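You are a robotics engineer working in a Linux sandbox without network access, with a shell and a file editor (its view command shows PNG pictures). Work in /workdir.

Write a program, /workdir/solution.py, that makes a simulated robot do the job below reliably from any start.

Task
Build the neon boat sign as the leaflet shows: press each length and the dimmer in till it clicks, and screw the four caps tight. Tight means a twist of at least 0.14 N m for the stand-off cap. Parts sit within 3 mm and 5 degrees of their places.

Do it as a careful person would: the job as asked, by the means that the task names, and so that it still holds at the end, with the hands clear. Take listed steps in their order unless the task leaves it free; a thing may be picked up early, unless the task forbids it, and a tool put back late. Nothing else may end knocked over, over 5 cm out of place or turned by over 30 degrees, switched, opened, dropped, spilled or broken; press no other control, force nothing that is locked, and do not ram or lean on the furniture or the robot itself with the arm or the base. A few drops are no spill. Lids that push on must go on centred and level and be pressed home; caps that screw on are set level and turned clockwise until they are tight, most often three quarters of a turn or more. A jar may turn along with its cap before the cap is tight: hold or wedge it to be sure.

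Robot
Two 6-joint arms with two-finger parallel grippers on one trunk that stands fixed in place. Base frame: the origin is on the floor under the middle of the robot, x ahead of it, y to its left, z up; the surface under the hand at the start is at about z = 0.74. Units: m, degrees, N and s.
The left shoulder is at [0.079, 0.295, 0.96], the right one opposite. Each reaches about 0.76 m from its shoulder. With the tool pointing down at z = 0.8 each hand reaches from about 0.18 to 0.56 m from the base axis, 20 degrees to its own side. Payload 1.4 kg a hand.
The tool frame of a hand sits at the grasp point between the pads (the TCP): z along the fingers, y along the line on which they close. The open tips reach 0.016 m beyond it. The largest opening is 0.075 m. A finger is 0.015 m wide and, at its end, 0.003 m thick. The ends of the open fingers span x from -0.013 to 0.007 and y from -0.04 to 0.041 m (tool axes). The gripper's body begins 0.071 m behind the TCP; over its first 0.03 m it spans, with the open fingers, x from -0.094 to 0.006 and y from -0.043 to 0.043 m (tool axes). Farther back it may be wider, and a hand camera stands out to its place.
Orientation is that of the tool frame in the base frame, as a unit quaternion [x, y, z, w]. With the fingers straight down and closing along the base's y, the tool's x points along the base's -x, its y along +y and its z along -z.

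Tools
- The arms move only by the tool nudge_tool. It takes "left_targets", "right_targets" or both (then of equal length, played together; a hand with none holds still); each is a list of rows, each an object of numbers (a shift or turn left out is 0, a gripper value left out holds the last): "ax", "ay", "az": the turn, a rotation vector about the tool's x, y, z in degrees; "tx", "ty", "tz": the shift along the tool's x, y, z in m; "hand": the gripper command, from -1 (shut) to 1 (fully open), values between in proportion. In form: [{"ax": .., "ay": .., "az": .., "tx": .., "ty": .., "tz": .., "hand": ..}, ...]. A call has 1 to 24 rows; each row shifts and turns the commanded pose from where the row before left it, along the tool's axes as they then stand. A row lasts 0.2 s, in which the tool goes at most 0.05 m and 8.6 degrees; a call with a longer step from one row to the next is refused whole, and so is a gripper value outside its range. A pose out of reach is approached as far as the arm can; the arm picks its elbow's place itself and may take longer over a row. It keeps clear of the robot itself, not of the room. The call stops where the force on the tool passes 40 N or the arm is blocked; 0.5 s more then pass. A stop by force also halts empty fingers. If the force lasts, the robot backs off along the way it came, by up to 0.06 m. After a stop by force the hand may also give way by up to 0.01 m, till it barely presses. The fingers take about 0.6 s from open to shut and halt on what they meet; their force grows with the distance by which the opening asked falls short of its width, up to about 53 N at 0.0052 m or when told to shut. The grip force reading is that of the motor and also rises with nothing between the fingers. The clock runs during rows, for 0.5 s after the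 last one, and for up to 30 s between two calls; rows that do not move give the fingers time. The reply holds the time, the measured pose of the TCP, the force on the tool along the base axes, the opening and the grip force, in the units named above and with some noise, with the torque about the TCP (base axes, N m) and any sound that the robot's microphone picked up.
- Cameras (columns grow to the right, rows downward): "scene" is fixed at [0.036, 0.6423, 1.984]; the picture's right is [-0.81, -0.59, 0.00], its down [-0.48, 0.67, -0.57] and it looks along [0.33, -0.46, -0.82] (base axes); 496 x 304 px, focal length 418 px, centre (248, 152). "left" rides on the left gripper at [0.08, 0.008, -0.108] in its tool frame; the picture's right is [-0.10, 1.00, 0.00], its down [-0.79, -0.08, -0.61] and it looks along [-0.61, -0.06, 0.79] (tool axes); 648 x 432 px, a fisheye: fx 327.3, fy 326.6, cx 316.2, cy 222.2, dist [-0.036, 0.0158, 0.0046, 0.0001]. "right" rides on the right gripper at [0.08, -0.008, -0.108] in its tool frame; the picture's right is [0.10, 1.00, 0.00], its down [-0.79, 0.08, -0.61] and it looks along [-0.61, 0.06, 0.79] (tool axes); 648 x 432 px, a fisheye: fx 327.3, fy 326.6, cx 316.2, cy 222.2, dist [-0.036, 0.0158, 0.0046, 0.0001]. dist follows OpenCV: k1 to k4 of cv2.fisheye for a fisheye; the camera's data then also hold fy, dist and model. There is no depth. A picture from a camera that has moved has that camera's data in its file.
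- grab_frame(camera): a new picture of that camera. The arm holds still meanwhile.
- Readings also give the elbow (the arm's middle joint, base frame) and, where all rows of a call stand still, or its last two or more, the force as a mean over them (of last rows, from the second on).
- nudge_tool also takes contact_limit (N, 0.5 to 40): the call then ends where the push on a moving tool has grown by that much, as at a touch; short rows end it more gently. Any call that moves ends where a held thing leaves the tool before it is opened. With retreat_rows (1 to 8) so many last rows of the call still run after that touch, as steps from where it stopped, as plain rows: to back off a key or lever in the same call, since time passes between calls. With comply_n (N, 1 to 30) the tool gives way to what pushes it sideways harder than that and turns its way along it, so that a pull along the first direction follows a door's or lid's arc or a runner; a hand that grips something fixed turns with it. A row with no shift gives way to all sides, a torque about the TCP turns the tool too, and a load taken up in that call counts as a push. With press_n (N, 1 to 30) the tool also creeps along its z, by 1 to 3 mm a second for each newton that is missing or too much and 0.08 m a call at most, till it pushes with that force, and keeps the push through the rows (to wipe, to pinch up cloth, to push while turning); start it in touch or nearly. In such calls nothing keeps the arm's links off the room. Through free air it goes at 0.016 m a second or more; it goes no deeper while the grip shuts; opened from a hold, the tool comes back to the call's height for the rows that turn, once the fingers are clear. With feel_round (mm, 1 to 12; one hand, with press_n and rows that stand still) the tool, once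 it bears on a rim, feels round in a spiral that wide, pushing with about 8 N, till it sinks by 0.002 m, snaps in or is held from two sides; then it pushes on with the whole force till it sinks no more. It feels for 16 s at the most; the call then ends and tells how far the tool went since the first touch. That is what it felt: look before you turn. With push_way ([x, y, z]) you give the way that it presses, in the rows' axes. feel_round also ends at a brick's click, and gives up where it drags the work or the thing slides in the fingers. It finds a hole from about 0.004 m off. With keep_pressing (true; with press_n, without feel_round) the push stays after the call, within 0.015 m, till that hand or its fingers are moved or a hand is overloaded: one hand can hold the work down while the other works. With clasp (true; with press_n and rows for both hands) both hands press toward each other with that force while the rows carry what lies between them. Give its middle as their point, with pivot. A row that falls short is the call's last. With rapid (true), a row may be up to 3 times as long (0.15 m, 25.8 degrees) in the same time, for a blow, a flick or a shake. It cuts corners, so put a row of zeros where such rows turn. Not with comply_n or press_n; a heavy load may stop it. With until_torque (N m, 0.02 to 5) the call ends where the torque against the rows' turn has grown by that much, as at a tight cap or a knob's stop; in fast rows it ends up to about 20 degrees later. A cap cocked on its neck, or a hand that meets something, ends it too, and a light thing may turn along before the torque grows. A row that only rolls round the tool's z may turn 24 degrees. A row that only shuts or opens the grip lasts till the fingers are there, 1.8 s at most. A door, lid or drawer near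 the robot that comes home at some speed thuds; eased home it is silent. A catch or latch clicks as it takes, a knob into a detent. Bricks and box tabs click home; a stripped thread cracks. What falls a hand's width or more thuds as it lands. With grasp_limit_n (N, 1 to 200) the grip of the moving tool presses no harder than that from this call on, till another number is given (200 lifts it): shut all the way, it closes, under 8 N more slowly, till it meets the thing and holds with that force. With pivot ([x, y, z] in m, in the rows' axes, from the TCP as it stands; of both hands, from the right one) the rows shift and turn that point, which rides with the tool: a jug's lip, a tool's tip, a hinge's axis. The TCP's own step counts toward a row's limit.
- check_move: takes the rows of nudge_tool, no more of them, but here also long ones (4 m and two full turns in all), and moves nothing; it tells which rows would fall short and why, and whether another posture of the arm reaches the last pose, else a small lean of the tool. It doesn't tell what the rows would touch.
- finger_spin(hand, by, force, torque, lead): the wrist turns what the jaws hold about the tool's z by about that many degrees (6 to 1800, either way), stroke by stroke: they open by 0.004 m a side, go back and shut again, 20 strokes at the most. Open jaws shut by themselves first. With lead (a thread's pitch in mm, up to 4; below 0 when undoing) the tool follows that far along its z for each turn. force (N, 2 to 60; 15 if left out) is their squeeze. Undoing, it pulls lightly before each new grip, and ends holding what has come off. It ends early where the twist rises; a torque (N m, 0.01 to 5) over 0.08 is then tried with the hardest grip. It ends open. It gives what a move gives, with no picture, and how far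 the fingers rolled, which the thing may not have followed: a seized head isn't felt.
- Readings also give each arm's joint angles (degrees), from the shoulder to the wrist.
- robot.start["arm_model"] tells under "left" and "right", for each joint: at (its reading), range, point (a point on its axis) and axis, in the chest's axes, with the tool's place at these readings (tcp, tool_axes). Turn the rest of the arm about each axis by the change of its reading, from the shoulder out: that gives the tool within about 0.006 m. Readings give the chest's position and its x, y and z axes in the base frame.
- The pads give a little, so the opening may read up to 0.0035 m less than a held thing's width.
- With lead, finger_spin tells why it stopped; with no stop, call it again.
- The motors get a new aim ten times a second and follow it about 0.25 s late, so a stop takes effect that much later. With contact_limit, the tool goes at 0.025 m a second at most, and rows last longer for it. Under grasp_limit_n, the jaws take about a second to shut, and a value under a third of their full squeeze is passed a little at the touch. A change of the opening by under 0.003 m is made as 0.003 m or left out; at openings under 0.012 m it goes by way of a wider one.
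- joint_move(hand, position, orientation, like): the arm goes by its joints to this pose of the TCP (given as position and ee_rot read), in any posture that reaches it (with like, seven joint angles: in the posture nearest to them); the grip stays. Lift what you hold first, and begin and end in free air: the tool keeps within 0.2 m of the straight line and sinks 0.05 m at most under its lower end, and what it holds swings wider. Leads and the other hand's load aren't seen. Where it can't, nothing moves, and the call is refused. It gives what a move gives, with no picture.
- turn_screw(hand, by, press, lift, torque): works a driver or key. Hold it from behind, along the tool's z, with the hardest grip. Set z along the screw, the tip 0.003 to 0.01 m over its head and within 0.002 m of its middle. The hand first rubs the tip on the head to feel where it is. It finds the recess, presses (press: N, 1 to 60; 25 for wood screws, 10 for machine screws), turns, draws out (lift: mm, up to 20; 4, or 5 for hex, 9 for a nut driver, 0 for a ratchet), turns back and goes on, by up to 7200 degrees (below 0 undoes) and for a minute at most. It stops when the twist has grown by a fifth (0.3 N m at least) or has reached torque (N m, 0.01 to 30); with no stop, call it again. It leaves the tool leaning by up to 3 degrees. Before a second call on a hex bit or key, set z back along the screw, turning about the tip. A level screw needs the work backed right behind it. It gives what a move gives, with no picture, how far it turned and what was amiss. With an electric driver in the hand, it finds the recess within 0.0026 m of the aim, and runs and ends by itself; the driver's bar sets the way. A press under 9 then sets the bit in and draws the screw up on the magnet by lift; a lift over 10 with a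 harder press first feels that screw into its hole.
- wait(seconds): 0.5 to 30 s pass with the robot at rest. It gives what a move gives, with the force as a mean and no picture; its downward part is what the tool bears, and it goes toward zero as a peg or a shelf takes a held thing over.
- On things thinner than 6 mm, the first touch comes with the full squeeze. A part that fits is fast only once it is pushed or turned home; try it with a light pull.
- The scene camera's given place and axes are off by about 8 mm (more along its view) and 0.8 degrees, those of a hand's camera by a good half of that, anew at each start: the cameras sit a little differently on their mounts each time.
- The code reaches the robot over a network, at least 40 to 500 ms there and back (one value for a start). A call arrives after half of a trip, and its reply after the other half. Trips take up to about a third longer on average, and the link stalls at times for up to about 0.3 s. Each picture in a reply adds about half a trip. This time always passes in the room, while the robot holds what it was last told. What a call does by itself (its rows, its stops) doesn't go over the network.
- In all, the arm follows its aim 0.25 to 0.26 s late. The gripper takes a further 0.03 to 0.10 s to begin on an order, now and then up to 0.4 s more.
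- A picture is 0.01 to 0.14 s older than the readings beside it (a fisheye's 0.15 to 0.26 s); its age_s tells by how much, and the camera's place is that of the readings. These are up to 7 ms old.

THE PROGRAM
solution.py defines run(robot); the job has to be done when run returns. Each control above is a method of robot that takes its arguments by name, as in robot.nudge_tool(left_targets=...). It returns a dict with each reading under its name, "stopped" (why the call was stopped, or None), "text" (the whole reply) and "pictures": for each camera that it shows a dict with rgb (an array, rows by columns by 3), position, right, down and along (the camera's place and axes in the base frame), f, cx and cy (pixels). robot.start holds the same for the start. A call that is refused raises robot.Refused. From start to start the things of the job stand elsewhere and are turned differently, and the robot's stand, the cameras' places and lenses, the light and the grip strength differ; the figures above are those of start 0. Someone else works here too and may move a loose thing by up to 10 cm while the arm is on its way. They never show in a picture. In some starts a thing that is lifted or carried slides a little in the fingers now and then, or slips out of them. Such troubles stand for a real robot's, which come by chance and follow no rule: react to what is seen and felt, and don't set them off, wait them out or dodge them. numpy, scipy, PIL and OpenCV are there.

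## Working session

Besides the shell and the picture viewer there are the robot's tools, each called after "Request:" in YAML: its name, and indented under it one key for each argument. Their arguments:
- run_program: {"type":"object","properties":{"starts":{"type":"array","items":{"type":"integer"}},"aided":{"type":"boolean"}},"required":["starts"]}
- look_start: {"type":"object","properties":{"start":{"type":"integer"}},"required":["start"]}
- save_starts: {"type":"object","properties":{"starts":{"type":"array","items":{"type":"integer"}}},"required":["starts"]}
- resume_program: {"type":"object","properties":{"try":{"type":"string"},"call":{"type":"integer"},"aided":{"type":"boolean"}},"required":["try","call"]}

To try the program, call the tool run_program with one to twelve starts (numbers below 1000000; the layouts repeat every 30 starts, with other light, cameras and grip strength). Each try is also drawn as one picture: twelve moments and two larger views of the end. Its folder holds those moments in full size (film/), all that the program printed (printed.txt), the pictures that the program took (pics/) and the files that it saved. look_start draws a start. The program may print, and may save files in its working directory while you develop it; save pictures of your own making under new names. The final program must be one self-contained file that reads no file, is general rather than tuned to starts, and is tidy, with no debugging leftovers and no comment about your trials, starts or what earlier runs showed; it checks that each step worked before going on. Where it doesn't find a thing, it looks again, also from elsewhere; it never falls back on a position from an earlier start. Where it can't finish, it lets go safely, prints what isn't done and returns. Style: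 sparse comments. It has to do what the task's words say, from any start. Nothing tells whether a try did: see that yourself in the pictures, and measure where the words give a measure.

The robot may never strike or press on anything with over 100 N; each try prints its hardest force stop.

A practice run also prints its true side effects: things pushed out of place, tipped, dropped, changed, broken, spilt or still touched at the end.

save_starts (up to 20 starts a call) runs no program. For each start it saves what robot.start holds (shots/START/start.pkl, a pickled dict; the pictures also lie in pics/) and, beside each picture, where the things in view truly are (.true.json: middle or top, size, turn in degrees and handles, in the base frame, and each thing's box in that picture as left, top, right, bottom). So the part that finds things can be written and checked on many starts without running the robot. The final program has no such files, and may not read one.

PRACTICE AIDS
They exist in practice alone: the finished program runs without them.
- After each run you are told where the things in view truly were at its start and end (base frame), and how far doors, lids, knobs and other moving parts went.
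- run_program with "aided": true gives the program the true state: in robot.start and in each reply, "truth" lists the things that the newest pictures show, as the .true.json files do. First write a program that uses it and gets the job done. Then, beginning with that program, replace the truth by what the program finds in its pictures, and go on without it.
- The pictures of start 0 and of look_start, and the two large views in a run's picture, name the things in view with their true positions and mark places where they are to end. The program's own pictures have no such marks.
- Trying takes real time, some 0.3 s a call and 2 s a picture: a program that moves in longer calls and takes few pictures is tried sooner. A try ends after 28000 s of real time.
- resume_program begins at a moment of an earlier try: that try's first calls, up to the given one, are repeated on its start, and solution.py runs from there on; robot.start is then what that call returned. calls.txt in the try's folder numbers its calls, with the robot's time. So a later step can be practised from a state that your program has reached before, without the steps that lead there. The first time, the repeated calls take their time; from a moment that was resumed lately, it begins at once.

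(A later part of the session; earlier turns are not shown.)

```bash
cd /workdir; cat src/40_arm.py
```

```text
# ---------------------------------------------------------------- the arms

# Joint offsets (degrees), then shift and turn of the arm's root and of its flange.
ERROR_MEAN = np.r_[np.zeros(8), -0.003, 0, -0.014, np.zeros(7)]
ERROR_SPREAD = np.r_[0.4, 0.6, 0.6, 2.5, 2, 0.7, np.array([9, 4, 3]) * MM, np.radians([0.2, 0.5, 0.5]),
                     np.array([8, 5, 7]) * MM, np.radians([0.7, 0.9, 4.5])]
SAG = np.array([0, 0.045, 0.022, 0.254, 0.607, 0])  # degrees per N m
BACKLASH = np.array([0.177, 0.097, 0.035, 0.057, 0.108, 0.066])
STIFFNESS = np.radians([80, 80, 80, 10, 10, 10])  # N m per degree
BIAS = np.array([0, -0.22, 0.05, -0.2, 0.04, 0])  # the middle of a joint's friction, degrees
JITTER = np.array([0.06, 0.14, 0.22, 0.13, 0.08, 0.1])  # how exactly a joint stops after a run
STICK = np.array([0.12, 0.17, 0.5, 0.15, 0.16, 0.1])  # and after a small step
LOW, HIGH = np.array([-100, -70, -68, -84, -78, -113]), np.array([100, 108, 74, 84, 78, 113])
ACROSS = 72  # how far an arm may swing in front of the trunk
SUBSETS, SHOULDER = grid(*[(0, 1)] * 6), np.eye(6)[1]
STEADY_LEAD, BRIEF_LEAD = np.repeat((10, 25), 3), np.repeat((19, 27), 3)  # how far a joint's aim may be ahead of it in a push, degrees
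UNHURRIED = (5, 7)  # degrees a row, for the shoulder and the elbow
LIGHT_PUSH, BODY_GAP = 7, 0.012
PUSHES = grid(*[np.linspace(-0.35, 0.35, 15)] * 2, (-1,))
TOLERANCE = np.array([0.0005, 0.0005, 0.0012])
LOOSE = np.diag(1 / np.r_[0.001, 0.001, 0.001, np.radians([2.5, 2.5, 2])])


def sag(hand, q):
    torque = weight_torque(hand, q)
    return SAG * torque + np.array([0, 0, 0, 0.16, 0, 0]) * np.tanh(torque / 0.1)


def true_tool(hand, errors, sagged):
    root = pose(None, arm_root(hand))
    return root @ twist(errors[6:12]) @ inv(root) @ forward(hand, sagged + errors[:6]) @ twist(errors[12:])


class Arm:
    """One arm: knows its true pose from its calibration, and steers its joints through their friction."""

    def __init__(self, robot, hand, sounds):
        self.robot, self.hand, self.sounds = robot, hand, sounds
        self.errors, self.mount, self.gain = ERROR_MEAN.copy(), MOUNT[hand], np.ones(3)
        self.aim, self.adrift = read_joints(hand, robot.start), True
        self.low, self.high, self.trails = LOW.copy(), HIGH.copy(), np.zeros((2, 6, 3)).tolist()
        (self.low if hand == 'left' else self.high)[0] = -SIDE[hand] * ACROSS
        self.read(robot.start)

    def band(self, q):
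        """How far a joint's reading trails its aim."""
        load = abs(weight_torque(self.hand, q))
        return np.array([0.35, 0.06, 1.1, 1.12, 1.03, 0.8]) + load * (0, 0.15, 0, 0, 0, 0)

    def hear(self, reply):
        self.sounds.extend((sound, self.tool[:3, 3]) for sound in re.findall(r'\b(snap|pop)\b', reply['text']))

    def read(self, reply):
        reading = read_joints(self.hand, reply)
        self.q = reading - BACKLASH * np.clip(1.3 * (self.aim - reading) / self.band(reading), -1, 1)
        self.width, self.force = reply[self.hand + '_width'], np.array(reply[self.hand + '_ft_force'])
        self.reply = reply

    def tool_at(self, q):
        return true_tool(self.hand, self.errors, q + sag(self.hand, q))

    @property
    def tool(self):
        return self.tool_at(self.q)

    def sagged_joints(self, tools):
        root = pose(None, arm_root(self.hand))
        nominal = (root @ inv(twist(self.errors[6:12])) @ inv(root)) @ tools @ inv(twist(self.errors[12:]))
        return inverse(self.hand, nominal) - self.errors[:6]

    def joints(self, tools):
        """Joint angles for true tool poses; NaN for those out of reach."""
        sagged = self.sagged_joints(tools)
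        q = sagged - sag(self.hand, sagged - sag(self.hand, sagged))
        q[~np.all((q > self.low) & (q < self.high), -1)] = np.nan
        return q

    def near(self, tool, offset):
        """The shifted pose, leaned so that the sticky elbow need not turn on the way between the two."""
        q = self.sagged_joints(tool)
        leans = Rotation.from_rotvec(np.outer(np.linspace(-0.06, 0.06, 41), turn(2, np.nan_to_num(q[0]))[:, 1]))
        tools = pose(leans.as_matrix() @ tool[:3, :3], tool[:3, 3] + offset)
        bend = abs(self.joints(tools)[:, 2] - self.joints(tool)[2])
        return shifted(tool, offset) if np.isnan(bend).all() else tools[np.nanargmin(bend)]

    def send(self, aims, opening=None, opening_row=0, **options):
        """Plays joint aims as rows. A call that is cut short raises Trouble."""
        if self.adrift:
            self.jump(self.aim)
        rows, last = [], self.aim
        for aim in aims:
            for count in range(int((abs(aim - last)[1:3] / UNHURRIED).max()) + 1, 200):
                poses = forward(self.hand, np.linspace(last, aim, count + 1))
                steps = untwist(inv(poses[:-1]) @ poses[1:])
                if norm(steps[:, :3]).max() < 0.048 and norm(steps[:, 3:]).max() < np.radians(8.4):
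                    break
            rows += [dict(zip(('tx', 'ty', 'tz', 'ax', 'ay', 'az'), map(float, (*s[:3], *np.degrees(s[3:]))))) for s in steps]
            last = aim
        for row, width in zip(rows[opening_row:], () if opening is None else np.atleast_1d(opening)):
            row['hand'] = float(np.clip(2 * width / WIDE_OPEN - 1, -1, 1))
        self.aim = last
        for first in range(0, len(rows), 24):
            try:
                reply = self.robot.nudge_tool(**{self.hand + '_targets': rows[first:first + 24]}, **options)
            except self.robot.Refused as refusal:
                reply = dict(self.reply, stopped=str(refusal), text='')
            self.hear(reply)
            if reply['stopped'] or 'out of reach' in reply['text']:
                self.aim, self.adrift = read_joints(self.hand, reply), True
                self.read(reply)
                raise Trouble(reply['stopped'] or 'a pose is out of reach')
        self.read(reply)

    def jump(self, q):
        """Moves by an absolute command, which also makes the aim known again."""
        tool, side = forward(self.hand, q), SIDE[self.hand]
        like = [-side * q[0], q[1], 0, q[2] + 90, q[3], side * q[4] + 90, -side * q[5]]
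        self.adrift = False
        try:
            reply = self.robot.joint_move(hand=self.hand, position=tool[:3, 3].tolist(), like=[float(a) for a in like],
                                          orientation=Rotation.from_matrix(tool[:3, :3]).as_quat().tolist())
        except self.robot.Refused:
            return
        self.aim = q
        self.hear(reply)
        self.read(reply)

    def lead(self, q, way):
        """The aim, less the angle, at which joints that turn this way come to rest."""
        back, forth = np.array([[np.median(seen[-25:]) for seen in side] for side in self.trails])
        return BIAS + way * (self.band(q) + BACKLASH) + (1 - way) / 2 * back + (1 + way) / 2 * forth

    def learn_friction(self, step):
        trail = self.aim - self.q - BIAS - np.sign(step) * (self.band(self.q) + BACKLASH)
        for j in np.flatnonzero((abs(step) > 1.2) & (abs(trail) < 0.8)):
            self.trails[int(step[j] > 0)][j].append(trail[j])

    def glide(self, path, opening=None, **options):
        """Follows joint poses, each joint led by its friction, and slows down at the end."""
        if not len(path) or np.isnan(path).any():
            raise Trouble('a pose is out of reach')
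        aims, last, lead = [], self.q, self.aim - self.q
        for q in path:
            lead = np.where(abs(q - last) > 0.3, self.lead(q, np.sign(q - last)), lead)
            aims.append(q + lead)
            last, step = q, q - last
        longest = max(abs(step).max(), 0.1)
        ending = [aims[-1] - step * rest / longest for rest in (5, 2, 0.6, 0, 0) if rest < longest]
        self.send(aims[:-1] + ending, opening, **options)
        if abs(self.q - last).max() > 1.5:
            log('  UNSETTLED',self.q-last) #dbg
            self.send([self.aim] * 3)
        self.learn_friction(step)
        self.adrift = abs(self.q - last).max() > 2.5
        if self.adrift: log('  ADRIFT',self.q-last) #dbg

    def miss(self, tool, q=None):
        now = self.tool_at(self.q if q is None else q)
        return np.r_[tool[:3, 3] - now[:3, 3], Rotation.from_matrix(tool[:3, :3] @ now[:3, :3].T).as_rotvec()]

    def step_to(self, tool, weights):
        """A joint move to a nearby pose, leaving still those joints whose jitter would do more harm than good."""
        def solve(parts, miss):
            return np.linalg.solve(np.swapaxes(parts, -1, -2) @ parts + np.eye(6) * 0.01, (miss @ parts)[..., None])[..., 0]

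        jac, miss = weights @ np.radians(jacobian(self.hand, self.q)), weights @ self.miss(tool)
        steps = solve(jac * SUBSETS[:, None], miss)
        jitter = np.where(abs(steps) > 1.2, JITTER, STICK) * SUBSETS * norm(jac.T)
        best = (norm(steps @ jac.T - miss) ** 2 + norm(jitter) ** 2).argmin()
        step = steps[best] + solve(jac * SUBSETS[best], weights @ self.miss(tool, self.q + steps[best]))
        return step * SUBSETS[best]

    def creep(self, step):
        """A short, slow move: takes up the slack in the joints that have to turn, then turns them together."""
        if not np.all((self.q + step > self.low - 2) & (self.q + step < self.high + 2)):
            raise Trouble('a pose is out of reach')
        way, middle = np.sign(step), self.lead(self.q, 0)
        start = self.q + np.where(way == 0, middle + 0.85 * (self.aim - self.q - middle), self.lead(self.q, way))
        start = np.where((way * (self.aim - start) > 0) & (abs(step) < 0.5), self.aim, start)
        aims = np.linspace(start, start + step, int(abs(step).max() / 1.2) + 2)
        self.send([*aims[int(abs(start - self.aim).max() < 0.6):], aims[-1]])
        self.learn_friction(step)

    def ease(self, tool, weights=LOOSE):
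        self.creep(self.step_to(tool, weights))

    def settle(self, tool, weights=LOOSE, within=1.8, tries=4):
        """Creeps up on a nearby pose, till the weighted miss is small enough."""
        for _ in range(tries):
            if abs(weights @ self.miss(tool)).max() < within or not self.step_to(tool, weights).any():
                break
            self.ease(tool, weights)

    def nod(self, q, depth):
        """The turn of the shoulder alone that lowers the tool so far: the one move that keeps to its line."""
        return SHOULDER * np.degrees(depth / -jacobian(self.hand, q)[2, 1])

    def raised(self, tool, height):
        q = self.joints(tool)
        if np.isnan(q).any():
            raise Trouble('a pose is out of reach')
        return self.tool_at(q - self.nod(q, height))

    def sink_to(self, tool, beyond):
        self.creep(self.nod(self.q, beyond - self.miss(tool)[2]))

    def aiming_weights(self, points):
        """Weighs a miss by what it does to these points, and hardly at all along the way that the shoulder lowers them."""
        levers = np.asarray(points) - self.tool[:3, 3]
        shifts = [np.c_[np.eye(3), np.cross(np.eye(3), lever).T] / TOLERANCE[:, None] for lever in levers]
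        weights = np.concatenate(shifts + [np.eye(6)[3:] / np.radians(2)])
        way = unit(weights @ jacobian(self.hand, self.q)[:, 1])
        return weights - 0.7 * np.outer(way, way @ weights)

    def pushes(self, q, point, force, most, slants=PUSHES):
        """The joints' leads for pushes of various slants, and costs for slant, for a strained wrist and for force not to be had."""
        leads, q = force * slants @ jacobian(self.hand, q, point)[..., :3, :] / STIFFNESS, q[..., None, :]
        free = np.minimum(np.where(leads > 0, self.high - q, q - self.low) + 4, most)
        share = (free / abs(leads).clip(1e-9)).min(-1).clip(0, 1)
        room, left = off_body(self.hand, q), off_body(self.hand, q + leads * share[..., None])
        share *= np.where(left < np.minimum(room, BODY_GAP), (room - BODY_GAP).clip(0) / (room - left).clip(1e-9), 1)
        leads *= share[..., None]
        return leads, ((1 - share) * force / 3) ** 2 + (norm(slants[:, :2]) / 0.15) ** 2 + (abs(leads[..., 3:]).max(-1) / 12) ** 2

    def steady_force(self, point):
        """The hardest push that the shoulder can keep up."""
        return STEADY_LEAD[1] * STIFFNESS[1] / abs(jacobian(self.hand, self.q, point)[2, 1])

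    def push(self, point, force):
        """Bears down on what the hand touches, briefly if it cannot keep that up, and eases off to a light push."""
        brief = force > self.steady_force(point)
        leads, cost = self.pushes(self.q, point, force, BRIEF_LEAD if brief else STEADY_LEAD)
        lead = leads[cost.argmin()]
        ramp = np.linspace(self.aim, self.q + lead, 2 if brief else int(abs(lead).sum() / 7) + 3)[1:]
        q0=self.q #dbg
        self.send([*ramp, *[ramp[-1]] * (1 if brief else 3), self.q + lead * LIGHT_PUSH / force])
        log('    push %.0f cost %.1f slant'%(force,cost.min()),PUSHES[cost.argmin(),:2],'F',self.force,'lead',lead,'moved',(self.tool-self.tool_at(q0))[:3,3]*1000,'w %.1f'%(self.width*1000),[s for s,_ in self.sounds]) #dbg

    def grip(self, opening, **options):
        """Moves the fingers; before they open, it takes the strain off the joints."""
        try:
            self.send([self.q + self.lead(self.q, 0)] * 2 if opening else [self.aim], opening, -1, **options)
        except Trouble:
            self.send([self.aim], opening, **options)

    def look(self):
        reply = self.robot.grab_frame(camera=self.hand)
        self.hear(reply)
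        shot = reply['pictures'][self.hand]
        self.gain = table_gain(shot['rgb'], self.gain)
        picture = Picture(shot, self.gain, self.mount, self.width)
        picture.q, picture.hand = self.q, self.hand
        picture.place(self.tool)
        return picture


class Calibration:
    """Finds the arms' errors and the board's place from pictures of the board."""

    def __init__(self, arms):
        self.arms, self.views, self.board = arms, [], flat_pose(0.45, 0, BOARD_Z, 90)

    def add(self, picture, fit):
        if not self.views:
            self.board = flat_pose(*fit.pose[:2, 3], BOARD_Z, yaw_of(fit.pose))
        floor = np.diag(np.r_[[0.0003] * 3, np.radians([0.07] * 3)] ** 2)
        weight = np.linalg.cholesky(np.linalg.inv(np.linalg.inv(fit.information + np.eye(6) * 10) + floor)).T
        self.views.append([picture.hand, picture.q + sag(picture.hand, picture.q), inv(fit.pose) @ picture.camera, weight])
        self.solve(3 if len(self.views) < 20 else 1)

    def move_board(self, seen):
        board = flat_pose(*seen[:2, 3], BOARD_Z, yaw_of(seen))
        for view in self.views:
            view[2] = inv(board) @ self.board @ view[2]
        self.board = board

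    def solve(self, rounds):
        groups = {hand: [np.array(c) for c in zip(*(v[1:] for v in self.views if v[0] == hand))] for hand in self.arms}

        def misses(hand, errors, board):
            q, cameras, weights = groups[hand]
            seen = cameras @ inv(self.arms[hand].mount)
            modelled = inv(flat_pose(*board[:2], BOARD_Z, board[2])) @ true_tool(hand, errors, q)
            spin = Rotation.from_matrix(modelled[:, :3, :3] @ np.swapaxes(seen[:, :3, :3], 1, 2)).as_rotvec()
            return (weights @ np.c_[modelled[:, :3, 3] - seen[:, :3, 3], spin][..., None])[..., 0]

        spread = np.r_[ERROR_SPREAD, ERROR_SPREAD, 0.1, 0.1, 20]
        for _ in range(rounds):
            x = np.concatenate([arm.errors for arm in self.arms.values()] + [self.board[:2, 3], [yaw_of(self.board)]])
            normal, gradient = np.eye(39), (x - np.r_[ERROR_MEAN, ERROR_MEAN, x[36:]]) / spread
            for number, hand in enumerate(self.arms):
                if not groups[hand]:
                    continue
                own = np.r_[18 * number:18 * number + 18, 36:39]
                values = np.array([misses(hand, v[:18], v[18:]) for v in x[own] + np.r_[[np.zeros(21)], np.diag(spread[own]) * 1e-4]])
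                trust = np.repeat(1 / (1 + norm(values[0]) ** 2 / 100), 6)
                jac = (values[1:] - values[0]).reshape(21, -1) / 1e-4
                normal[np.ix_(own, own)] += (jac * trust) @ jac.T
                gradient[own] += (jac * trust) @ values[0].ravel()
            x -= np.linalg.solve(normal, gradient) * spread
            for number, arm in enumerate(self.arms.values()):
                arm.errors = x[18 * number:18 * number + 18]
            self.board = flat_pose(*x[36:38], BOARD_Z, x[38])
```

```bash
cd /workdir; cat src/60_plan.py
```

```text
# ---------------------------------------------------------------- planning grasps

PITCHES = (-30, -15, 0, 12, 24, 33, 41, 47, 52)
ROLLS, SKEWS = (0, -7, 7, -13, 13, -20, 20), (0, -16, 16, -30, 30, -40, 40, -49, 49, -57, 57)  # for parts that lie awkwardly
PAD = np.array([(x, 0, z) for x, z in grid(np.arange(-20, 6.5, 0.5), np.arange(0, 16.1, 0.5)) if x > -4.5 - 0.9 * (16 - z)]) * MM
GAP = 0.0045  # between an open finger and the part
HOVER = 0.04
SHORT = 0.045  # lengths up to this may be seated by their ends
EASY_ROLL = 3.2  # the cost up to which a length is rolled where it lies
BY_ENDS = 0.5
RAKING = 6  # what a rake costs at least
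SPREAD = np.linspace(0.013, 0.063, 6)  # openings by which one finger draws a length from its side onto its foot


def grip_sites(shape, askew):
    """Where a part can be gripped: points, the headings of the pads there, the spans between them, and the room to an end."""
    if len(shape.line) == 1:
        return np.zeros((15, 3)), np.arange(0, 180, 12), np.full(15, shape.width), np.ones(15)
    line = resample(shape.line, 0.002)
    picks = np.unique(np.linspace(2, len(line) - 3, min(len(line) - 4, 19 if askew else 25)).round().astype(int))
    headings = np.degrees(np.arctan2(*tangents(line)[picks, 1::-1].T))
    sites = line[picks], headings, np.full(len(picks), shape.width), 0.002 * np.minimum(picks, len(line) - 1 - picks)
    if 0 < shape.length < (0.055 if askew else SHORT):
        ends = np.outer((0, -1, 1), (0, 0.3 * shape.width - 0.0002, 0)), [90] * 3, [shape.length] * 3, [1] * 3
        return [np.concatenate([across, lengthwise[:1 + 2 * askew]]) for across, lengthwise in zip(sites, ends)]
    return sites


def lowest_pad(pitch):
    """How far ahead of the tool's origin the lower part of a pad lies, and how far below it the pad ends."""
    pad = PAD @ (turn(1, -pitch) @ DOWN).T
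    return pad[pad[:, 2] < pad[:, 2].min() + 0.0065, 0].mean(), -pad[:, 2].min()


class Grasps:
    """Tool poses in a part's frame, before and after the fingers have squared it up, with openings and costs."""

    def __init__(self, shape, askew=False):
        rolls, skews = (ROLLS, SKEWS if len(shape.line) > 1 else (0,)) if askew else ((0,), (0,))
        pitches = PITCHES + (28, 37, 44, 50, 54) * askew
        tips = (0.0025, 0.0058) if shape.radius < 0.04 else (0.0025,)
        sites = grip_sites(shape, askew)
        site, about, pitch, roll, skew, tip = grid(range(len(sites[0])), (0, 180), pitches, rolls, skews, tips).T
        sites, headings, span, room = (a[site.astype(int)] for a in sites)
        by_ends = span > shape.width
        roll, skew = roll * np.sqrt(0.012 / span), np.where(by_ends, 0.3 * skew, skew)
        slant, sine, cosine = np.sin(np.radians(abs(roll))), np.sin(np.radians(abs(skew))), np.cos(np.radians(skew))
        across = (span + np.where(pitch > 30, 0.018, 0.011) * sine) / cosine
        opening = np.round(across + 2 * GAP, 3)
        high = tip > 0.0055
        tip = np.maximum(tip + 0.002 * by_ends, 0.0012 + (GAP + 0.0027) * slant)
        bite = shape.height - tip - across * slant  # of the upper finger
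        ahead, below = np.array([*map(lowest_pad, pitches)])[(pitch[:, None] == pitches).argmax(1)].T
        rise = (tip + across / 2 * slant - 0.007) / np.cos(np.radians(roll)) + below
        centre = pose(turn(2, headings), sites + 0.007 * UP)
        hand = pose(turn(2, about)) @ pose(turn(1, -pitch) @ DOWN, np.c_[-ahead, 0 * rise, rise])
        cost = (((pitch - 5) / 38) ** 2 + 2 * (pitch > 50) + high + (skew / np.where(pitch > 30, 12, 14)) ** 2 + (roll / 9) ** 2
                + 3 * (bite < 0.0045) + (norm(sites - shape.centre) / 0.06) ** 2)
        end_on = (by_ends.any() and not askew) * ((pitch - 20).clip(0) / 12) ** 2  # the camera then sees little of it
        cost += np.where(by_ends, BY_ENDS + 2 * sites.any(1) + (skew / 7) ** 2, grip_flaws(shape, sites) + end_on)
        sound = (bite > (0.0028 if shape.name == 'cap' else 0.004)) & (room > across / 2 * sine + 0.003) & (opening < WIDE_OPEN)
        self.tools, self.squared = (centre @ pose(turn(2, skew) @ turn(0, roll)) @ hand)[sound], (centre @ hand)[sound]
        self.sites, self.opening, self.cost = sites[sound], opening[sound], cost[sound]


def grip_flaws(shape, sites):
    """Costs for gripping in a tight bend or at the very end."""
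    if len(shape.line) == 1:
        return 0
    line, (sites, back) = resample(shape.line, 0.002), np.unique(sites, axis=0, return_inverse=True)
    near = norm(sites[:, None] - line) < 0.008
    along = tangents(line)
    bend = np.array([angle_between(along[n][0], along[n][-1]) for n in near])
    return ((bend / 40) ** 2 + 0.25 * (8 - near.sum(1)).clip(0) ** 1.5)[back.ravel()]


grasps_for = functools.lru_cache(4)(Grasps)


@functools.cache
def touches_for(shape):
    """Poses in which one fingertip lies on a length's upper side, near its foot, and leaves it room to roll."""
    about, skew, pitch, roll, along = grid((0, 180), (0, -15, 15, -30, 30), (-15, 0, 12, 24), (0, 8, 16), (-0.3, 0, 0.3)).T
    rot = turn(2, skew) @ turn(0, -roll) @ turn(2, about) @ turn(1, -pitch) @ DOWN
    points = apply(pose(rot), np.where(about[:, None, None], *(finger(FINGER_POINTS, side, SPREAD[0]) for side in (-1, 1))))
    flat, early, late = (points @ turn(0, -angle)[:, 2] for angle in (0, 20, 60))
    rows, corner = np.arange(len(rot)), early.argmin(1)
    clear = (flat.min(1) > flat[rows, corner] - 0.001) & (late.min(1) > late[rows, corner] - 0.001)
    spots = np.c_[along * shape.line[-1, 0], np.tile((0.0018, 0.012), (len(rot), 1))]
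    cost = ((pitch - 5) / 38) ** 2 + (skew / 25) ** 2 + ((roll - 6) / 12) ** 2 + 2 * abs(along)
    return pose(rot, spots - points[rows, corner])[clear], cost[clear]


@functools.cache
def pokes_for(shape, pitches=PITCHES):
    """Poses, openings and costs for pressing a part about its middle: with shut fingertips, or one at each end of a chord."""
    sites = []
    for a, b in itertools.combinations_with_replacement(shape.line[1:-1], 2):
        span, off = norm(b - a), norm((a + b) / 2 - shape.centre)
        if off < 0.025 if span == 0 else off < 0.005 and shape.width + 0.008 < span < WIDE_OPEN + 0.003:
            headings = np.degrees(np.arctan2(*(b - a)[1::-1])) + np.array([90, 270]) if span else np.arange(0, 360, 20)
            sites += [(*(a + b)[:2] / 2, heading, max(round(span - 0.003, 3), 0), off) for heading in headings]
    (x, y, heading, opening, off), pitch = np.repeat(sites, len(pitches), 0).T, np.tile(pitches, len(sites))
    hands = pose(turn(1, -np.array(pitches)) @ DOWN)
    hands[:, :3, 3] = [-p[p[:, 2] < p[:, 2].min() + 0.0005].mean(0) for p in apply(hands, fingers(0))]
    tools = flat_pose(x, y, shape.height, heading) @ np.tile(hands, (len(sites), 1, 1))
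    return tools, opening, (pitch / 30) ** 2 + (off / 0.006) ** 2 + (opening / 0.06) ** 2


def weakness(arm, tools, wanted):
    """A cost for poses in which the arm cannot press hard."""
    cost, slants = np.zeros(wanted.shape), grid(*[(-0.15, 0, 0.15)] * 2, (-1,))
    cost[wanted] = 0.2 * arm.pushes(arm.sagged_joints(tools[wanted]), tools[wanted][:, :3, 3], 30, STEADY_LEAD, slants)[1].min(-1)
    return cost


def strain(arm, tools, lift=HOVER):
    """A cost for joints near their limits and a hand near the body, at the poses or above them; infinite out of reach."""
    cost = 0
    for q in (arm.sagged_joints(tools), arm.sagged_joints(shifted(tools, lift * UP))):
        margin = np.nan_to_num(np.minimum(q - arm.low, arm.high - q), nan=-1)
        near = np.sum((1 - margin / (12, 12, 28, 12, 12, 12)).clip(0) ** 2, -1)
        room = np.where(margin.min(-1) > 3, 1.0, 0.0)
        close = (room > 0) & (tools[..., 0, 3] < 0.36)
        room[close] = off_body(arm.hand, q[close])
        cost = np.maximum(cost, np.where(room > 0, 4 * near + (q[..., 5] / 130) ** 2 + (4 - room / 0.007).clip(0) ** 2, np.inf))
    return cost


def clearances(relief, arm, tools, openings, wanted):
    """The hand's clearance at the wanted poses, each with its opening."""
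    room = np.full(wanted.shape, -1.0)
    openings = np.broadcast_to(openings, wanted.shape)
    for opening in np.unique(openings[wanted]):
        chosen = wanted & (openings == opening)
        room[chosen] = relief.clearance(arm, tools[chosen], opening)
    return room


def rate(relief, arm, tools, openings):
    cost = strain(arm, tools)
    return np.where(clearances(relief, arm, tools, openings, np.isfinite(cost)) > 0.0005, cost, np.inf)


def rate_seats(bench, relief, arm, place, holds):
    """For tool poses in the part's frame: the cost of seating it, the part's pose there, and how far short of home it stays."""
    shape = place.shape
    yaw, lean = grid(shape.turns, (0, -5, 5, -10, 10, -16, 16, -23, 23) if shape.on_side else (0,)).T
    slope = np.sin(np.radians(lean))
    seats = bench.board @ place.seat @ pose(turn(2, yaw)) @ pose(turn(0, lean), np.c_[0 * slope, 3 * slope, 6 * abs(slope)] * MM)
    tools = seats @ holds[:, None]
    cost = strain(arm, tools) + 0.8 * (lean != 0) + (lean / 6) ** 2
    room = np.minimum(*(clearances(relief, arm, tools, shape.span(holds)[:, None] + gap, np.isfinite(cost)) for gap in (0, 0.006)))
    short = (0.0008 - room).clip(0)
    cost = np.where(short < 0.0075, cost + (short > 0) + (short / 0.004) ** 2 + weakness(arm, tools, short < 0.0075), np.inf)
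    best = cost.argmin(1)
    rows = np.arange(len(holds))
    return cost[rows, best], seats[best], short[rows, best]


def lever(shape, sites):
    """A cost for grips far from a part's middle, which tilt it when it is pressed."""
    off = norm(sites - shape.centre)
    return (off ** 2 - off.min() ** 2) / 0.014 ** 2


def repeats(failed, arm, holds):
    """A cost for holds like those that have failed."""
    gaps = [untwist(inv(move.hold) @ holds) / np.repeat((0.02, 0.4), 3) for move in failed if move.arm is arm]
    return sum(1.5 * np.exp(-norm(gap) ** 2) for gap in gaps)


def diverse(cost, grasps, count):
    """Indices of cheap grasps that differ from one another."""
    chosen, cost = [], cost.copy()
    while len(chosen) < count and np.isfinite(cost.min()):
        chosen.append(cost.argmin())
        alike = np.einsum('ij,nij->n', grasps.tools[chosen[-1], :3, :3], grasps.tools[:, :3, :3]) > 2.9
        cost[alike] += 1.5
        cost[chosen[-1]] = np.inf
    return chosen


def set_down(shape, hold):
    """The tool's pose, from a spot on the table, at which the held part or a finger meets the table."""
    points = np.r_[shape.points, apply(hold, fingers(shape.span(hold) + 0.003))]
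    return shifted(hold, -points[:, 2].min() * UP)


def homeward(arm, frame):
    return (arm_root(arm.hand) - frame[:3, 3]) * (1, 1, 0)


class Move:
    """What an arm is to do with a part: 'seat' it, 'roll' it onto its foot, 'carry' it to a spot on the table,
    'rake' it nearer, or press it home, by a 'poke' or a 'regrip'."""

    def __init__(self, kind, cost, arm, thing, hold, squared=None, opening=0, spot=None):
        self.kind, self.cost, self.arm, self.thing = kind, cost, arm, thing
        self.hold, self.squared, self.opening, self.spot = hold, squared, opening, spot
        self.origin = thing and thing.pose[:3, 3]


def cheapest(moves):
    return min((move for move in moves if move and np.isfinite(move.cost)), key=lambda move: move.cost, default=None)


def plan_press(bench, arms, place, failed):
    """Plans how to press a part that lies loose in its place; each kind of move that has failed counts against it."""
    shape, relief, moves = place.shape, Relief(bench), []
    grasps = grasps_for(shape)
    kinds = {'poke': pokes_for(shape), 'regrip': (grasps.tools, grasps.opening - 0.002, grasps.cost + lever(shape, grasps.sites) + 3)}
    for arm, (kind, (holds, openings, cost)) in itertools.product(arms, kinds.items()):
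        tools = bench.board @ place.seat @ holds
        cost = cost + rate(relief, arm, shifted(tools, (kind == 'poke') * MM * UP), openings) + repeats(failed, arm, holds)
        cost += weakness(arm, tools, np.isfinite(cost)) + sum(1.5 + (move.arm is arm) for move in failed if move.kind == kind)
        moves.append(Move(kind, cost.min(), arm, None, holds[cost.argmin()], opening=openings[cost.argmin()]))
    return cheapest(moves)


class Planner:
    """Plans the next move that brings a loose part to its place."""

    def __init__(self, bench, arms, thing, place, failed=()):
        self.bench, self.arms, self.thing, self.place, self.failed = bench, arms, thing, place, failed
        self.relief, self.emptied = Relief(bench), Relief(bench, thing)
        self.final = grasps_for(place.shape)
        self.seat_costs = {arm: self.final.cost + self.seating(arm) for arm in arms}

    def seating(self, arm):
        cost = rate_seats(self.bench, self.emptied, arm, self.place, self.final.tools)[0]
        return cost + lever(self.place.shape, self.final.sites) + repeats(self.failed, arm, self.final.tools)

    def best(self):
        if self.thing.shape is not self.place.shape:
            roll = self.roll(self.thing.pose)
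            if roll and roll.cost < EASY_ROLL + 2 * self.thing.carries:
                return roll
            return cheapest([self.carry(False) or roll, self.rake()])
        direct = None if is_raised(self.thing.pose) else cheapest(map(self.direct, self.arms))
        least = min(cost.min() for cost in self.seat_costs.values())
        if direct and direct.cost < least + 3 + 2 * self.thing.carries:
            return direct
        return cheapest([direct, self.carry(True), self.rake(least + 2.5)]) or self.carry(False)

    def direct(self, arm):
        cost = rate(self.relief, arm, self.thing.pose @ self.final.tools, self.final.opening) + self.seat_costs[arm]
        best = cost.argmin()
        return Move('seat', cost[best], arm, self.thing, self.final.tools[best], self.final.squared[best], self.final.opening[best])

    def has_room(self, lies, way, length):
        swept = apply(lies, self.thing.shape.line)[:, None] + np.outer(np.arange(0, length, 0.004), way)
        return self.emptied.room_below(self.emptied.fine, swept.reshape(-1, 3)) > -0.002 and self.bench.is_on_table(swept)

    def rake(self, later=0):
        """For a part near the end of an arm's reach: the shut fingers reach over it and draw it in."""
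        lies, shape, moves = self.thing.pose, self.thing.shape, []
        arm = min(self.arms, key=lambda arm: norm(homeward(arm, lies)))
        home, sites = homeward(arm, lies), shape.line[len(shape.line) // 2 % 3::3]
        if norm(home) < 0.6 or is_raised(lies):
            return None
        site, beyond, pitch, spin = grid(range(len(sites)), shape.width / 2 + np.array([8, 12, 17, 23]) * MM,
                                         (24, 35, 44, 51, 57), (0, -45, 45, -90, 90)).T
        sites, hands = sites[site.astype(int)], pose(turn(1, -pitch) @ DOWN @ turn(2, spin))
        points = apply(hands, fingers(0))
        hands = shifted(hands, np.c_[beyond, 0 * beyond, 0 * beyond + 0.002] - points[np.arange(len(points)), points[..., 2].argmin(1)])
        for heading in (0, -18, 18, -36, 36):
            outward = turn(2, np.degrees(np.arctan2(-home[1], -home[0])) + heading)
            length = next((d for d in (0.07, 0.055, 0.04, 0.025) if self.has_room(lies, -outward[:, 0], d + 0.022)), 0)
            if length:
                starts, way = pose(outward, apply(lies, sites)) @ hands, -length * outward[:, 0]
                cost = (rate(self.relief, arm, starts, 0) / 2 + ((pitch - 30) / 20) ** 2 + (spin / 120) ** 2 + beyond / 0.02
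                        + (norm(sites - shape.centre) / 0.03) ** 2 + repeats(self.failed, arm, inv(lies) @ starts))
                for part in (0.35, 0.7, 1):
                    cost[clearances(self.emptied, arm, shifted(starts, part * way), 0, np.isfinite(cost)) < 0] = np.inf
                cost += strain(arm, shifted(starts, way)) / 2 + (heading / 30) ** 2 + (0.07 - length) / 0.02 + RAKING + later
                start = starts[cost.argmin()]
                moves.append(Move('rake', cost.min(), arm, self.thing, inv(lies) @ start, spot=inv(lies) @ shifted(start, way)))
        return cheapest(moves)

    def roll(self, lies):
        shape = self.thing.shape
        if not self.has_room(lies, lies[:3, 1], 0.026):
            return None
        holds, cost = touches_for(shape)
        tools, moves = shifted(lies @ holds, -0.003 * UP), []
        cost = cost + sum(1.5 for move in self.failed if move.kind == 'roll' and norm(move.origin - lies[:3, 3]) < 0.05)
        for arm in self.arms:
            cramped = (0.27 - norm(tools[:, :2, 3] - arm_root(arm.hand)[:2])).clip(0)  # there the shoulder presses askew
            costs = cost + (cramped / 0.04) ** 2 + strain(arm, tools) + repeats(self.failed, arm, holds)
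            for opening in np.arange(SPREAD[0], SPREAD[-1] + 0.006, 0.005):
                costs[clearances(self.emptied, arm, tools, opening, np.isfinite(costs)) < 0] = np.inf
            moves.append(Move('roll', costs.min(), arm, self.thing, holds[costs.argmin()], opening=SPREAD[0]))
        return cheapest(moves)

    def rolls_easily(self, lies):
        roll = self.roll(lies)
        return roll and roll.cost < EASY_ROLL - 1

    def picks(self):
        grasps = grasps_for(self.thing.shape, True)
        return [rate(self.relief, arm, self.thing.pose @ grasps.tools, grasps.opening) + grasps.cost
                + repeats(self.failed, arm, grasps.tools) for arm in self.arms]

    def carry(self, last):
        """A move on the table: the last one before seating, or else one toward a handier spot."""
        shape, (spots, crowded) = self.thing.shape, self.bench.free_spots(self.thing.shape, self.thing)
        finals = [(arm, i) for arm in self.arms for i in diverse(self.seat_costs[arm], self.final, 4)]
        if not finals or not len(spots):
            return None
        if last:
            after = np.array([self.seat_costs[arm][i] + strain(arm, spots @ self.final.tools[i]) for arm, i in finals])
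        else:
            root = arm_root(min(finals, key=lambda f: self.seat_costs[f[0]][f[1]])[0].hand)
            after = (abs(norm(spots[:, :2, 3] - root[:2]) - 0.36)[None] / 0.05) ** 1.5
        chance = self.thing.carries * np.random.default_rng(self.thing.carries).random(len(spots))
        worth = after.min(0) + crowded + 2 * norm(spots[:, :2, 3] - self.thing.pose[:2, 3]) + chance
        order = np.argsort(worth)[:np.isfinite(worth).sum()]
        spots, worth, follow = spots[order], worth[order], after.argmin(0)[order]
        grasps, options = grasps_for(shape, True), []
        for arm, picks in zip(self.arms, self.picks):
            for index in diverse(picks, grasps, 4):
                hold = set_down(shape, grasps.squared[index])
                cost = picks[index] + worth + strain(arm, spots @ hold)
                options += [(cost[s], arm, index, hold, s) for s in np.argsort(cost)[:150] if np.isfinite(cost[s])]
        for cost, arm, index, hold, s in sorted(options, key=lambda o: o[0]):
            checks = [(arm, hold)] + [(a, self.final.tools[i]) for a, i in finals[follow[s]:follow[s] + last]]
            if (all(self.emptied.clearance(a, shifted(spots[s] @ h, MM * UP), shape.span(h) + 0.01) > 0 for a, h in checks)
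                    and (shape is shape.upright or self.rolls_easily(spots[s]))):
                return Move('carry', cost + 2.5, arm, self.thing, grasps.tools[index], grasps.squared[index],
                            grasps.opening[index], spots[s])
        return None


def plan_move(bench, arms, thing, place, failed):
    """The next move for a part, or one that takes a neighbour out of its way if that is a great help."""
    move = Planner(bench, arms, thing, place, failed).best()
    cost = move.cost if move else np.inf
    neighbours = [t for t in bench.things if t is not thing and t.carries < 3 and apart(t, thing) < 0.07] if cost > 12 else []
    for other in sorted(neighbours, key=lambda other: apart(other, thing)):
        freed = Planner(bench.without(other), arms, thing, place, failed).best()
        if freed and freed.cost + 5 < cost:
            its_place = next(p for p in bench.places if p.shape is other.shape.upright)
            clearing = Planner(bench, arms, other, its_place, failed).carry(False)
            if clearing and clearing.cost < cost:
                return clearing
    return move
```

```bash
cd /workdir; cat src/50_bench.py src/70_hands.py
```

```text
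# ---------------------------------------------------------------- the bench: what lies where, and where there is room


def hand_points():
    """Points along a finger's edges, and points on the rest of the hand."""
    front, back = FINGER_RINGS[:3, 1], FINGER_RINGS[:3, 2]
    rails = [*FINGER_RINGS[:3].swapaxes(0, 1), (2 * front + back) / 3, (front + 2 * back) / 3]
    edges = np.concatenate([resample(rail[i:i + 2], step) for rail in rails for i, step in ((0, 0.003), (1, 0.007))])
    body = [grid(np.linspace(-0.094, 0.008, 7), np.linspace(-0.045, 0.045, 6), (-0.071, -0.105)),
            grid(np.linspace(-0.052, 0.008, 4), (-0.04, 0.04), (-0.05,)),
            grid((-0.085, -0.005), (-0.04, 0.04), (-0.14, -0.2)),
            grid((0.03, 0.05), (-0.01, 0.01), (-0.11,))]
    return edges, np.concatenate(body)


FINGER_POINTS, BODY_POINTS = hand_points()
CAMERA_POINTS = grid((-0.015, 0.015), (-0.015, 0.015), (-0.026, 0.002))
KNOB = turn(2, np.arange(0, 360, 30)) @ (0.009, 0, 0.022)


def fingers(opening):
    return np.concatenate([finger(FINGER_POINTS, side, opening) for side in (1, -1)])


@functools.cache
def fixtures(place):
    """Footprints, in the part's frame, of the clips, stops or stud at a place."""
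    shape = place.shape
    if shape.name == 'cap':
        return [grid((-0.003, 0.003), (-0.003, 0.003), (0,))]
    line, along = shape.line, tangents(shape.line)
    spots = [(line[0] - 0.002 * along[0], along[0], 0.001, 0.004), (line[-1] + 0.002 * along[-1], along[-1], 0.001, 0.004)]
    for clip in place.clips:
        way = along[norm(line[:, :2] - clip).argmin()]
        spots += [(np.r_[clip, 0] + side * (shape.width / 2 + 0.0018) * np.cross(UP, way), way, 0.004, 0.0012) for side in (1, -1)]
    return [at + grid((-long, long), (-wide, wide)) @ np.array([way, np.cross(UP, way)]) for at, way, long, wide in spots]


class Relief:
    """The heights of all that stands on the table, a millimetre to the cell."""

    def __init__(self, bench, without=None):
        self.fine = cv2.resize(bench.clutter(), None, fx=3, fy=3, interpolation=cv2.INTER_NEAREST)
        layers = [(BOARD_Z, self.cells(apply(bench.board, grid(*np.outer(BOARD_HALF, (-1, 1)), (0,)))))]
        solids = [(t.pose, t.shape) for t in bench.things if t is not without]
        for place in bench.places:
            seat = bench.board @ place.seat
            layers += [(BOARD_Z + CLIP_HEIGHT, outline) for outline in self.cells(apply(seat, fixtures(place)))]
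            solids += [(seat, place.shape)] * (place.state != 'empty')
        for frame, shape in solids:
            rings = apply(frame, shape.rings)
            top, cells = rings[..., 2].max(), self.cells(rings)
            layers += [(top, pair) for pair in np.concatenate([cells[:-1], cells[1:]], 1)]
            if shape.name == 'dimmer':
                layers.append((apply(frame, KNOB)[:, 2].max(), self.cells(apply(frame, KNOB))))
        for top, outline in sorted(layers, key=lambda layer: layer[0]):
            cv2.fillConvexPoly(self.fine, cv2.convexHull(outline), float(top))
        self.fine = cv2.dilate(self.fine, np.ones((3, 3), np.uint8))
        self.coarse = cv2.dilate(self.fine, np.ones((19, 19), np.uint8))

    def cells(self, points):
        cells = np.rint((points[..., :2] - (TABLE[:2, 3] - TABLE_HALF)) / MM + 1).astype(np.int32)
        return np.clip(cells, 0, np.array(self.fine.shape[::-1], np.int32) - 1)

    def room_below(self, layer, points):
        cells = self.cells(points)
        return (points[..., 2] - layer[cells[..., 1], cells[..., 0]]).min(-1)

    def clearance(self, arm, tools, opening):
        """How far the hand could sink from each pose; negative where it would touch something."""
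        if tools.ndim > 2 and len(tools) > 400:
            return np.concatenate([self.clearance(arm, some, opening) for some in np.array_split(tools, len(tools) // 200)])
        body = apply(tools, np.r_[BODY_POINTS, apply(arm.mount, CAMERA_POINTS)])
        tips = apply(tools, fingers(opening))
        return np.minimum(self.room_below(self.fine, tips), self.room_below(self.coarse, body) - 0.005)


class Bench:
    def __init__(self, calibration):
        self.calibration, self.places, self.things = calibration, make_places(), []
        self.cells = apply(TABLE, plane_points(TABLE_HALF, CELL))
        self.bare, self.open, self.pale = (np.zeros(self.cells.shape[:2], bool) for _ in range(3))

    @property
    def board(self):
        return self.calibration.board

    def off_board(self, points):
        return (abs(apply(inv(self.board), points)[..., :2]) - BOARD_HALF).max(-1)

    def is_on_table(self, points):
        cells = np.rint((points[..., :2] - TABLE[:2, 3] + TABLE_HALF) / CELL).astype(int)
        table = (self.bare | self.near_things(0.015)) & (self.off_board(self.cells) > 0)
        return table[cells[..., 1].clip(0, len(table) - 1), cells[..., 0].clip(0, table.shape[1] - 1)].mean() > 0.95

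    def near(self, things, radius):
        near = np.zeros(self.bare.shape, np.uint8)
        for thing in things:
            line = np.rint((apply(inv(TABLE) @ thing.pose, thing.shape.line)[:, :2] + TABLE_HALF) / CELL).astype(np.int32)
            cv2.polylines(near, [np.r_[line, line[-1:]]], False, 1, int((2 * radius + thing.shape.width) / CELL))
        return near > 0

    def near_things(self, radius, without=None):
        return self.near([thing for thing in self.things if thing is not without], radius)

    def remove(self, thing):
        self.bare = self.bare | self.near_things(0.008) & ~self.near_things(0.008, thing)
        self.open = self.open | self.near_things(0.02) & ~self.near_things(0.02, thing)
        self.things = [t for t in self.things if t is not thing]

    def without(self, thing):
        bench = copy.copy(self)
        bench.remove(thing)
        return bench

    def forget(self, thing):
        self.bare &= ~self.near([thing], 0.003)
        self.things.remove(thing)

    def note(self, picture, stray=None):
        """Takes in what a picture shows of the table and of the parts on it, and of a stray part on the board."""
        at, clear = top_view(picture, 0)
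        bare, floor, pale = (sample(picture.mask(colour), at) * clear > 0.9 for colour in ('table', 'floor', 'grey'))
        self.bare, self.open, self.pale = self.bare | bare, self.open | bare | floor, self.pale | pale
        for thing in [t for t in self.things if is_gone(picture, t)]:
            self.remove(thing)
        found = find_parts(picture, list({p.shape: 0 for p in self.places}), self.off_board(self.cells) < 0.003)
        if stray and not any(t.shape.upright is stray and self.off_board(t.pose[:3, 3]) < 0.04 for t in found):
            found += self.strays(picture, stray)
        for new in found:
            same = [t for t in self.things if apart(t, new) < 0.011]
            if all(new.distance < t.distance + 0.03 for t in same):
                new.misfits, new.carries = [place for t in same for place in t.misfits], sum(t.carries for t in same)
                self.things = [t for t in self.things if t not in same] + [new]

    def strays(self, picture, shape):
        """Parts of a kind that lie about on the board. One that has fallen into its place is noted as loose there."""
        def share_over(thing, place):
            line = apply(inv(self.board @ place.seat) @ thing.pose, thing.shape.line)
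            return np.mean(norm((line[:, None] - place.shape.line)[..., :2]).min(1) < (0.005 if place.state == 'empty' else 0.009))

        filled = [p for p in self.places if p.state != 'empty' and tint(p.shape) == tint(shape)]
        picture.clear = covered(picture, [(self.board @ p.seat, p.shape) for p in filled])
        found = find_parts(picture, [shape], self.off_board(self.cells) > 0.03, STRAY_Z)
        found = [t for t in found if self.off_board(t.pose[:3, 3]) < 0.005 and all(share_over(t, p) < 0.5 for p in filled)]
        for thing, place in itertools.product(found, self.places):
            if place.state == 'empty' and place.shape is thing.shape and thing in found and share_over(thing, place) == 1:
                place.state = 'loose'
                found.remove(thing)
        return found

    def clutter(self):
        """Heights for what is neither table nor part: small things are low, large ones may be tall."""
        unknown = np.uint8(~self.open & ~self.near_things(0.02) & (self.off_board(self.cells) > 0.035))
        unknown &= cv2.dilate(np.uint8(self.pale & ~self.open), disc(10))
        large = cv2.dilate(cv2.morphologyEx(unknown, cv2.MORPH_OPEN, disc(8)), disc(8)) & unknown & (self.cells[..., 0] > 0.55)
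        return np.float32(TABLE_Z + 0.02 * cv2.morphologyEx(unknown, cv2.MORPH_OPEN, disc(1)) + 0.25 * large)

    def free_spots(self, shape, thing=None):
        """Poses on the table with room around the part, and a cost for those with little."""
        free = (self.bare | self.near_things(0.006)) & ~self.near_things(0.003, thing) & (self.off_board(self.cells) > 0)
        room = cv2.distanceTransform(cv2.morphologyEx(np.uint8(free), cv2.MORPH_CLOSE, disc(1)), cv2.DIST_L2, 3) * CELL
        cells = np.argwhere(room[::8, ::8] > 0.02)[:, ::-1] * 8
        yaws = [0] if shape.name == 'cap' else np.arange(0, 360, 30)
        at, yaw = np.repeat(cells * CELL - TABLE_HALF, len(yaws), 0), np.tile(yaws, len(cells))
        local = flat_pose(*at.T, 0, yaw)
        line = np.rint((apply(local, shape.line)[..., :2] + TABLE_HALF) / CELL).astype(int)
        least = room[line[..., 1].clip(0, room.shape[0] - 1), line[..., 0].clip(0, room.shape[1] - 1)].min(1) - shape.width / 2
        keep = (least > (0.021 if shape is not shape.upright else 0.016)) & (local[:, 0, 3] + TABLE[0, 3] < 0.68)
        return TABLE @ local[keep], (0.05 - least[keep]).clip(0) ** 2 * 1200


def is_gone(picture, thing):
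    at = picture.pixels(thing.pose, thing.shape.line[None] + 0.008 * UP)
    near = norm(thing.pose[:3, 3] - picture.camera[:3, 3]) < max(thing.distance + 0.05, 0.3)
    return near and (sample(cv2.erode(picture.mask('table'), disc(4)) * picture.clear, at) > 0.9).mean() > 0.4


def apart(a, b):
    return norm(apply(a.pose, a.shape.line)[:, None] - apply(b.pose, b.shape.line)).min()
# ---------------------------------------------------------------- getting about and looking

HOME = np.array([0.0, 5, 5, 75, 0, 0])
GAZE = unit(np.array([0, -0.2, 1]))  # toward the free part of a hand's picture
FARTHER = np.array([0, 0.04, 0.09])
VIEW_ANGLES = grid(np.arange(-90, 91, 15), np.arange(-30, 46, 7.5), np.arange(-24, 25, 12))


class Cell:
    """Both arms at the bench."""

    def __init__(self, robot):
        self.robot, self.sounds = robot, []
        self.arms = {hand: Arm(robot, hand, self.sounds) for hand in SIDE}
        self.calibration = Calibration(self.arms)
        self.bench = Bench(self.calibration)
        self.busy, self.held, self.grasp, self.first_grasp = self.arms['left'], None, None, None
        self.board_in_doubt, self.misses, self.dropped, self.last_seen = False, [], set(), TABLE[:3, 3]
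        self.random = np.random.default_rng(0)

    @property
    def clicked(self):
        return bool(self.sounds) and self.sounds[-1][0] == 'snap'

    def listen_anew(self):
        """Forgets what has been heard. A pop before any click means that a part near the hand has come out of its clips."""
        seated = [place for place in self.bench.places if place.state == 'seated' and place.shape.name != 'cap']
        if seated and self.sounds and self.sounds[0][0] == 'pop':
            min(seated, key=lambda p: norm(apply(self.bench.board @ p.seat, p.shape.line) - self.sounds[0][1]).min()).state = 'loose'
        self.sounds.clear()

    def load(self, tools):
        return apply(tools @ inv(self.grasp), self.held.shape.points[::7])

    def route(self, arm, goal):
        """A joint path that keeps the hand and its load off the things on the table, and off the robot."""
        def room(q):
            tools = arm.tool_at(q)
            below = relief.clearance(arm, tools, arm.width)
            if self.held:
                below = np.minimum(below, relief.room_below(relief.fine, self.load(tools)))
            return np.c_[below, off_body(arm.hand, q) + 0.01]

        relief = Relief(self.bench)
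        ends = np.array([arm.q, goal])
        first, last = np.minimum(room(ends) - 0.004, 0.03)
        for drawn in sorted(grid(*[(0, 0.2, 0.5, 1)] * 2), key=sum):
            needs = (first, np.minimum(np.maximum(first, last) + 0.03 * drawn.any(), 0.03), last)
            path = np.r_[ends[:1], ends + drawn[:, None] * (HOME - ends) * (0, 1, 1, 1, 1, 0), ends[1:]]
            if all(np.all(room(np.linspace(a, b, int(abs(b - a).max() / 2) + 2)) > need) for a, b, need in zip(path, path[1:], needs)):
                break
        return [b for a, b in zip(path, path[1:]) if abs(b - a).max() > 0.01] or [goal]

    def park(self, arm):
        parked = HOME + (60 * SIDE[arm.hand], 0, 0, 0, 0, 0)
        if abs(arm.q - parked).max() > 5:
            arm.glide(self.route(arm, parked))

    def travel(self, arm, tools, opening=None):
        """Goes to the first of the poses and on through the others, with the other arm out of the way."""
        goals = arm.joints(np.array(tools))
        if np.isnan(goals).any():
            raise Trouble('a pose is out of reach')
        self.busy = arm
        for other in self.arms.values():
            if other is not arm:
                self.park(other)
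        arm.glide([*self.route(arm, goals[0]), *goals[1:]], opening)

    def view(self, arm, point, distance, wish=(0, -10, 0), room=0.04, rate_eyes=None):
        """Takes a picture of a point, with the tool's heading, pitch and roll near those wished for.
        Of several distances it likes the first best."""
        point, angles = np.array(point, float), np.tile(VIEW_ANGLES, (np.size(distance), 1))
        away, distance = point - arm_root(arm.hand), np.repeat(distance, len(VIEW_ANGLES))
        heading, pitch, roll = angles.T
        rot = turn(2, np.degrees(np.arctan2(away[1], away[0])) + heading) @ turn(1, -pitch) @ turn(0, roll) @ DOWN @ arm.mount[:3, :3]
        eyes = point - distance[:, None] * (rot @ GAZE)
        tools = pose(rot, eyes) @ inv(arm.mount)
        cost = strain(arm, tools, 0) + norm((angles - wish) / (45, 20, 20)) ** 2 + ((distance - distance[0]) / 0.025) ** 2
        cost += rate_eyes(eyes) if rate_eyes else 0
        hidden = np.all(abs(np.linspace(eyes, point, 12)) < np.add(BASE_CORNER, 0.02), -1).any(0)
        cost[hidden | (clearances(Relief(self.bench), arm, tools, WIDE_OPEN, np.isfinite(cost)) < room)] = np.inf
        with contextlib.suppress(Trouble):
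            if np.isfinite(cost.min()):
                self.travel(arm, [tools[cost.argmin()]], None if self.held else WIDE_OPEN)
                return arm.look()
        return None

    def view_from_above(self, arm, thing):
        middle, distance = thing.pose[:3, 3], max(0.13 + thing.shape.radius, 0.18)
        return self.view(arm, middle, distance + FARTHER, room=0.02, rate_eyes=lambda eyes: (angle_between(eyes - middle, UP) / 16) ** 2)

    def nearest_arm(self, point):
        return self.arms['left' if point[1] > 0 else 'right']

    def survey(self):
        """Looks over the table, and calibrates each camera on its fingers and each arm on the board."""
        pictures = []
        for arm in self.arms.values():
            side = SIDE[arm.hand]
            spots = ((0.36, 0.55), (0.6, 0.55), (0.6, 0.27), (0.33, 0.25), (0.3, 0), (0.47, 0))
            own = [p for p in (self.view(arm, (x, side * y, TABLE_Z), 0.37) for x, y in spots) if p]
            self.find_mount(arm, own)
            self.calibrate(arm, own)
            pictures += own
        for picture in pictures:
            picture.place(self.arms[picture.hand].tool_at(picture.q))
            self.bench.note(picture)
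            picture.shrink()

    def find_mount(self, arm, pictures):
        """Finds the camera on the hand; if the fingers do not stand out, it looks at them over more of the table."""
        for x, y in grid((0.55, 0.45, 0.65), (0.45, 0.3, 0.6)):
            mount = fit_mount(arm.hand, pictures) if pictures else None
            if mount is not None:
                arm.mount = mount
                for picture in pictures:
                    picture.set_mount(mount)
                    picture.shrink()
                return
            pictures += filter(None, [self.view(arm, (x, SIDE[arm.hand] * y, TABLE_Z), 0.2)])
        raise Trouble('the %s camera does not show the fingers' % arm.hand)

    def add_board_view(self, picture):
        """Finds the board near where it is expected, or else anywhere."""
        picture.place(self.arms[picture.hand].tool_at(picture.q))
        fit = self.calibration.views and find_board_near(picture, self.bench.places, [self.bench.board])
        fit = fit or search_board(picture, self.bench.places)
        if fit:
            self.calibration.add(picture, fit)
        picture.shrink()
        return bool(fit)

    def board_views(self, arm):
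        for heading, x, y in grid((0, 40), (0.45, 0.38, 0.52), (-0.05, -0.18, 0.08)):
            picture = self.view(arm, (x, y, TABLE_Z), 0.34, (SIDE[arm.hand] * heading, -10, 0))
            if picture:
                yield picture
        raise Trouble('the board is nowhere to be seen')

    def find_board_again(self, arm):
        for picture in self.board_views(arm):
            fit = search_board(picture, self.bench.places)
            closer = fit and self.view(arm, fit.pose[:3, 3], 0.25)
            fit = closer and find_board_near(closer, self.bench.places, [fit.pose])
            if fit:
                self.calibration.move_board(fit.pose)
                self.board_in_doubt = False
                self.bench.note(picture)
                return

    def calibrate(self, arm, pictures):
        side = SIDE[arm.hand]
        if not sum(self.add_board_view(p) for p in pictures[:-4:-1]):
            any(map(self.add_board_view, self.board_views(arm)))
        wishes = (((0, 0), (-50, 0, 0)), ((0.05, 0.05), (0, 25, 20)), ((0.03, -0.07), (0, 20, -20)),
                  ((-0.06, -0.04), (50, -10, 0)), ((-0.05, 0.07), (0, -15, 0)), ((0.02, 0.08), (70, 5, 0)))
        for (x, y), wish in wishes:
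            picture = self.view(arm, self.bench.board[:3, 3] + (x, side * y, 0), 0.22, wish)
            if picture:
                self.add_board_view(picture)
```

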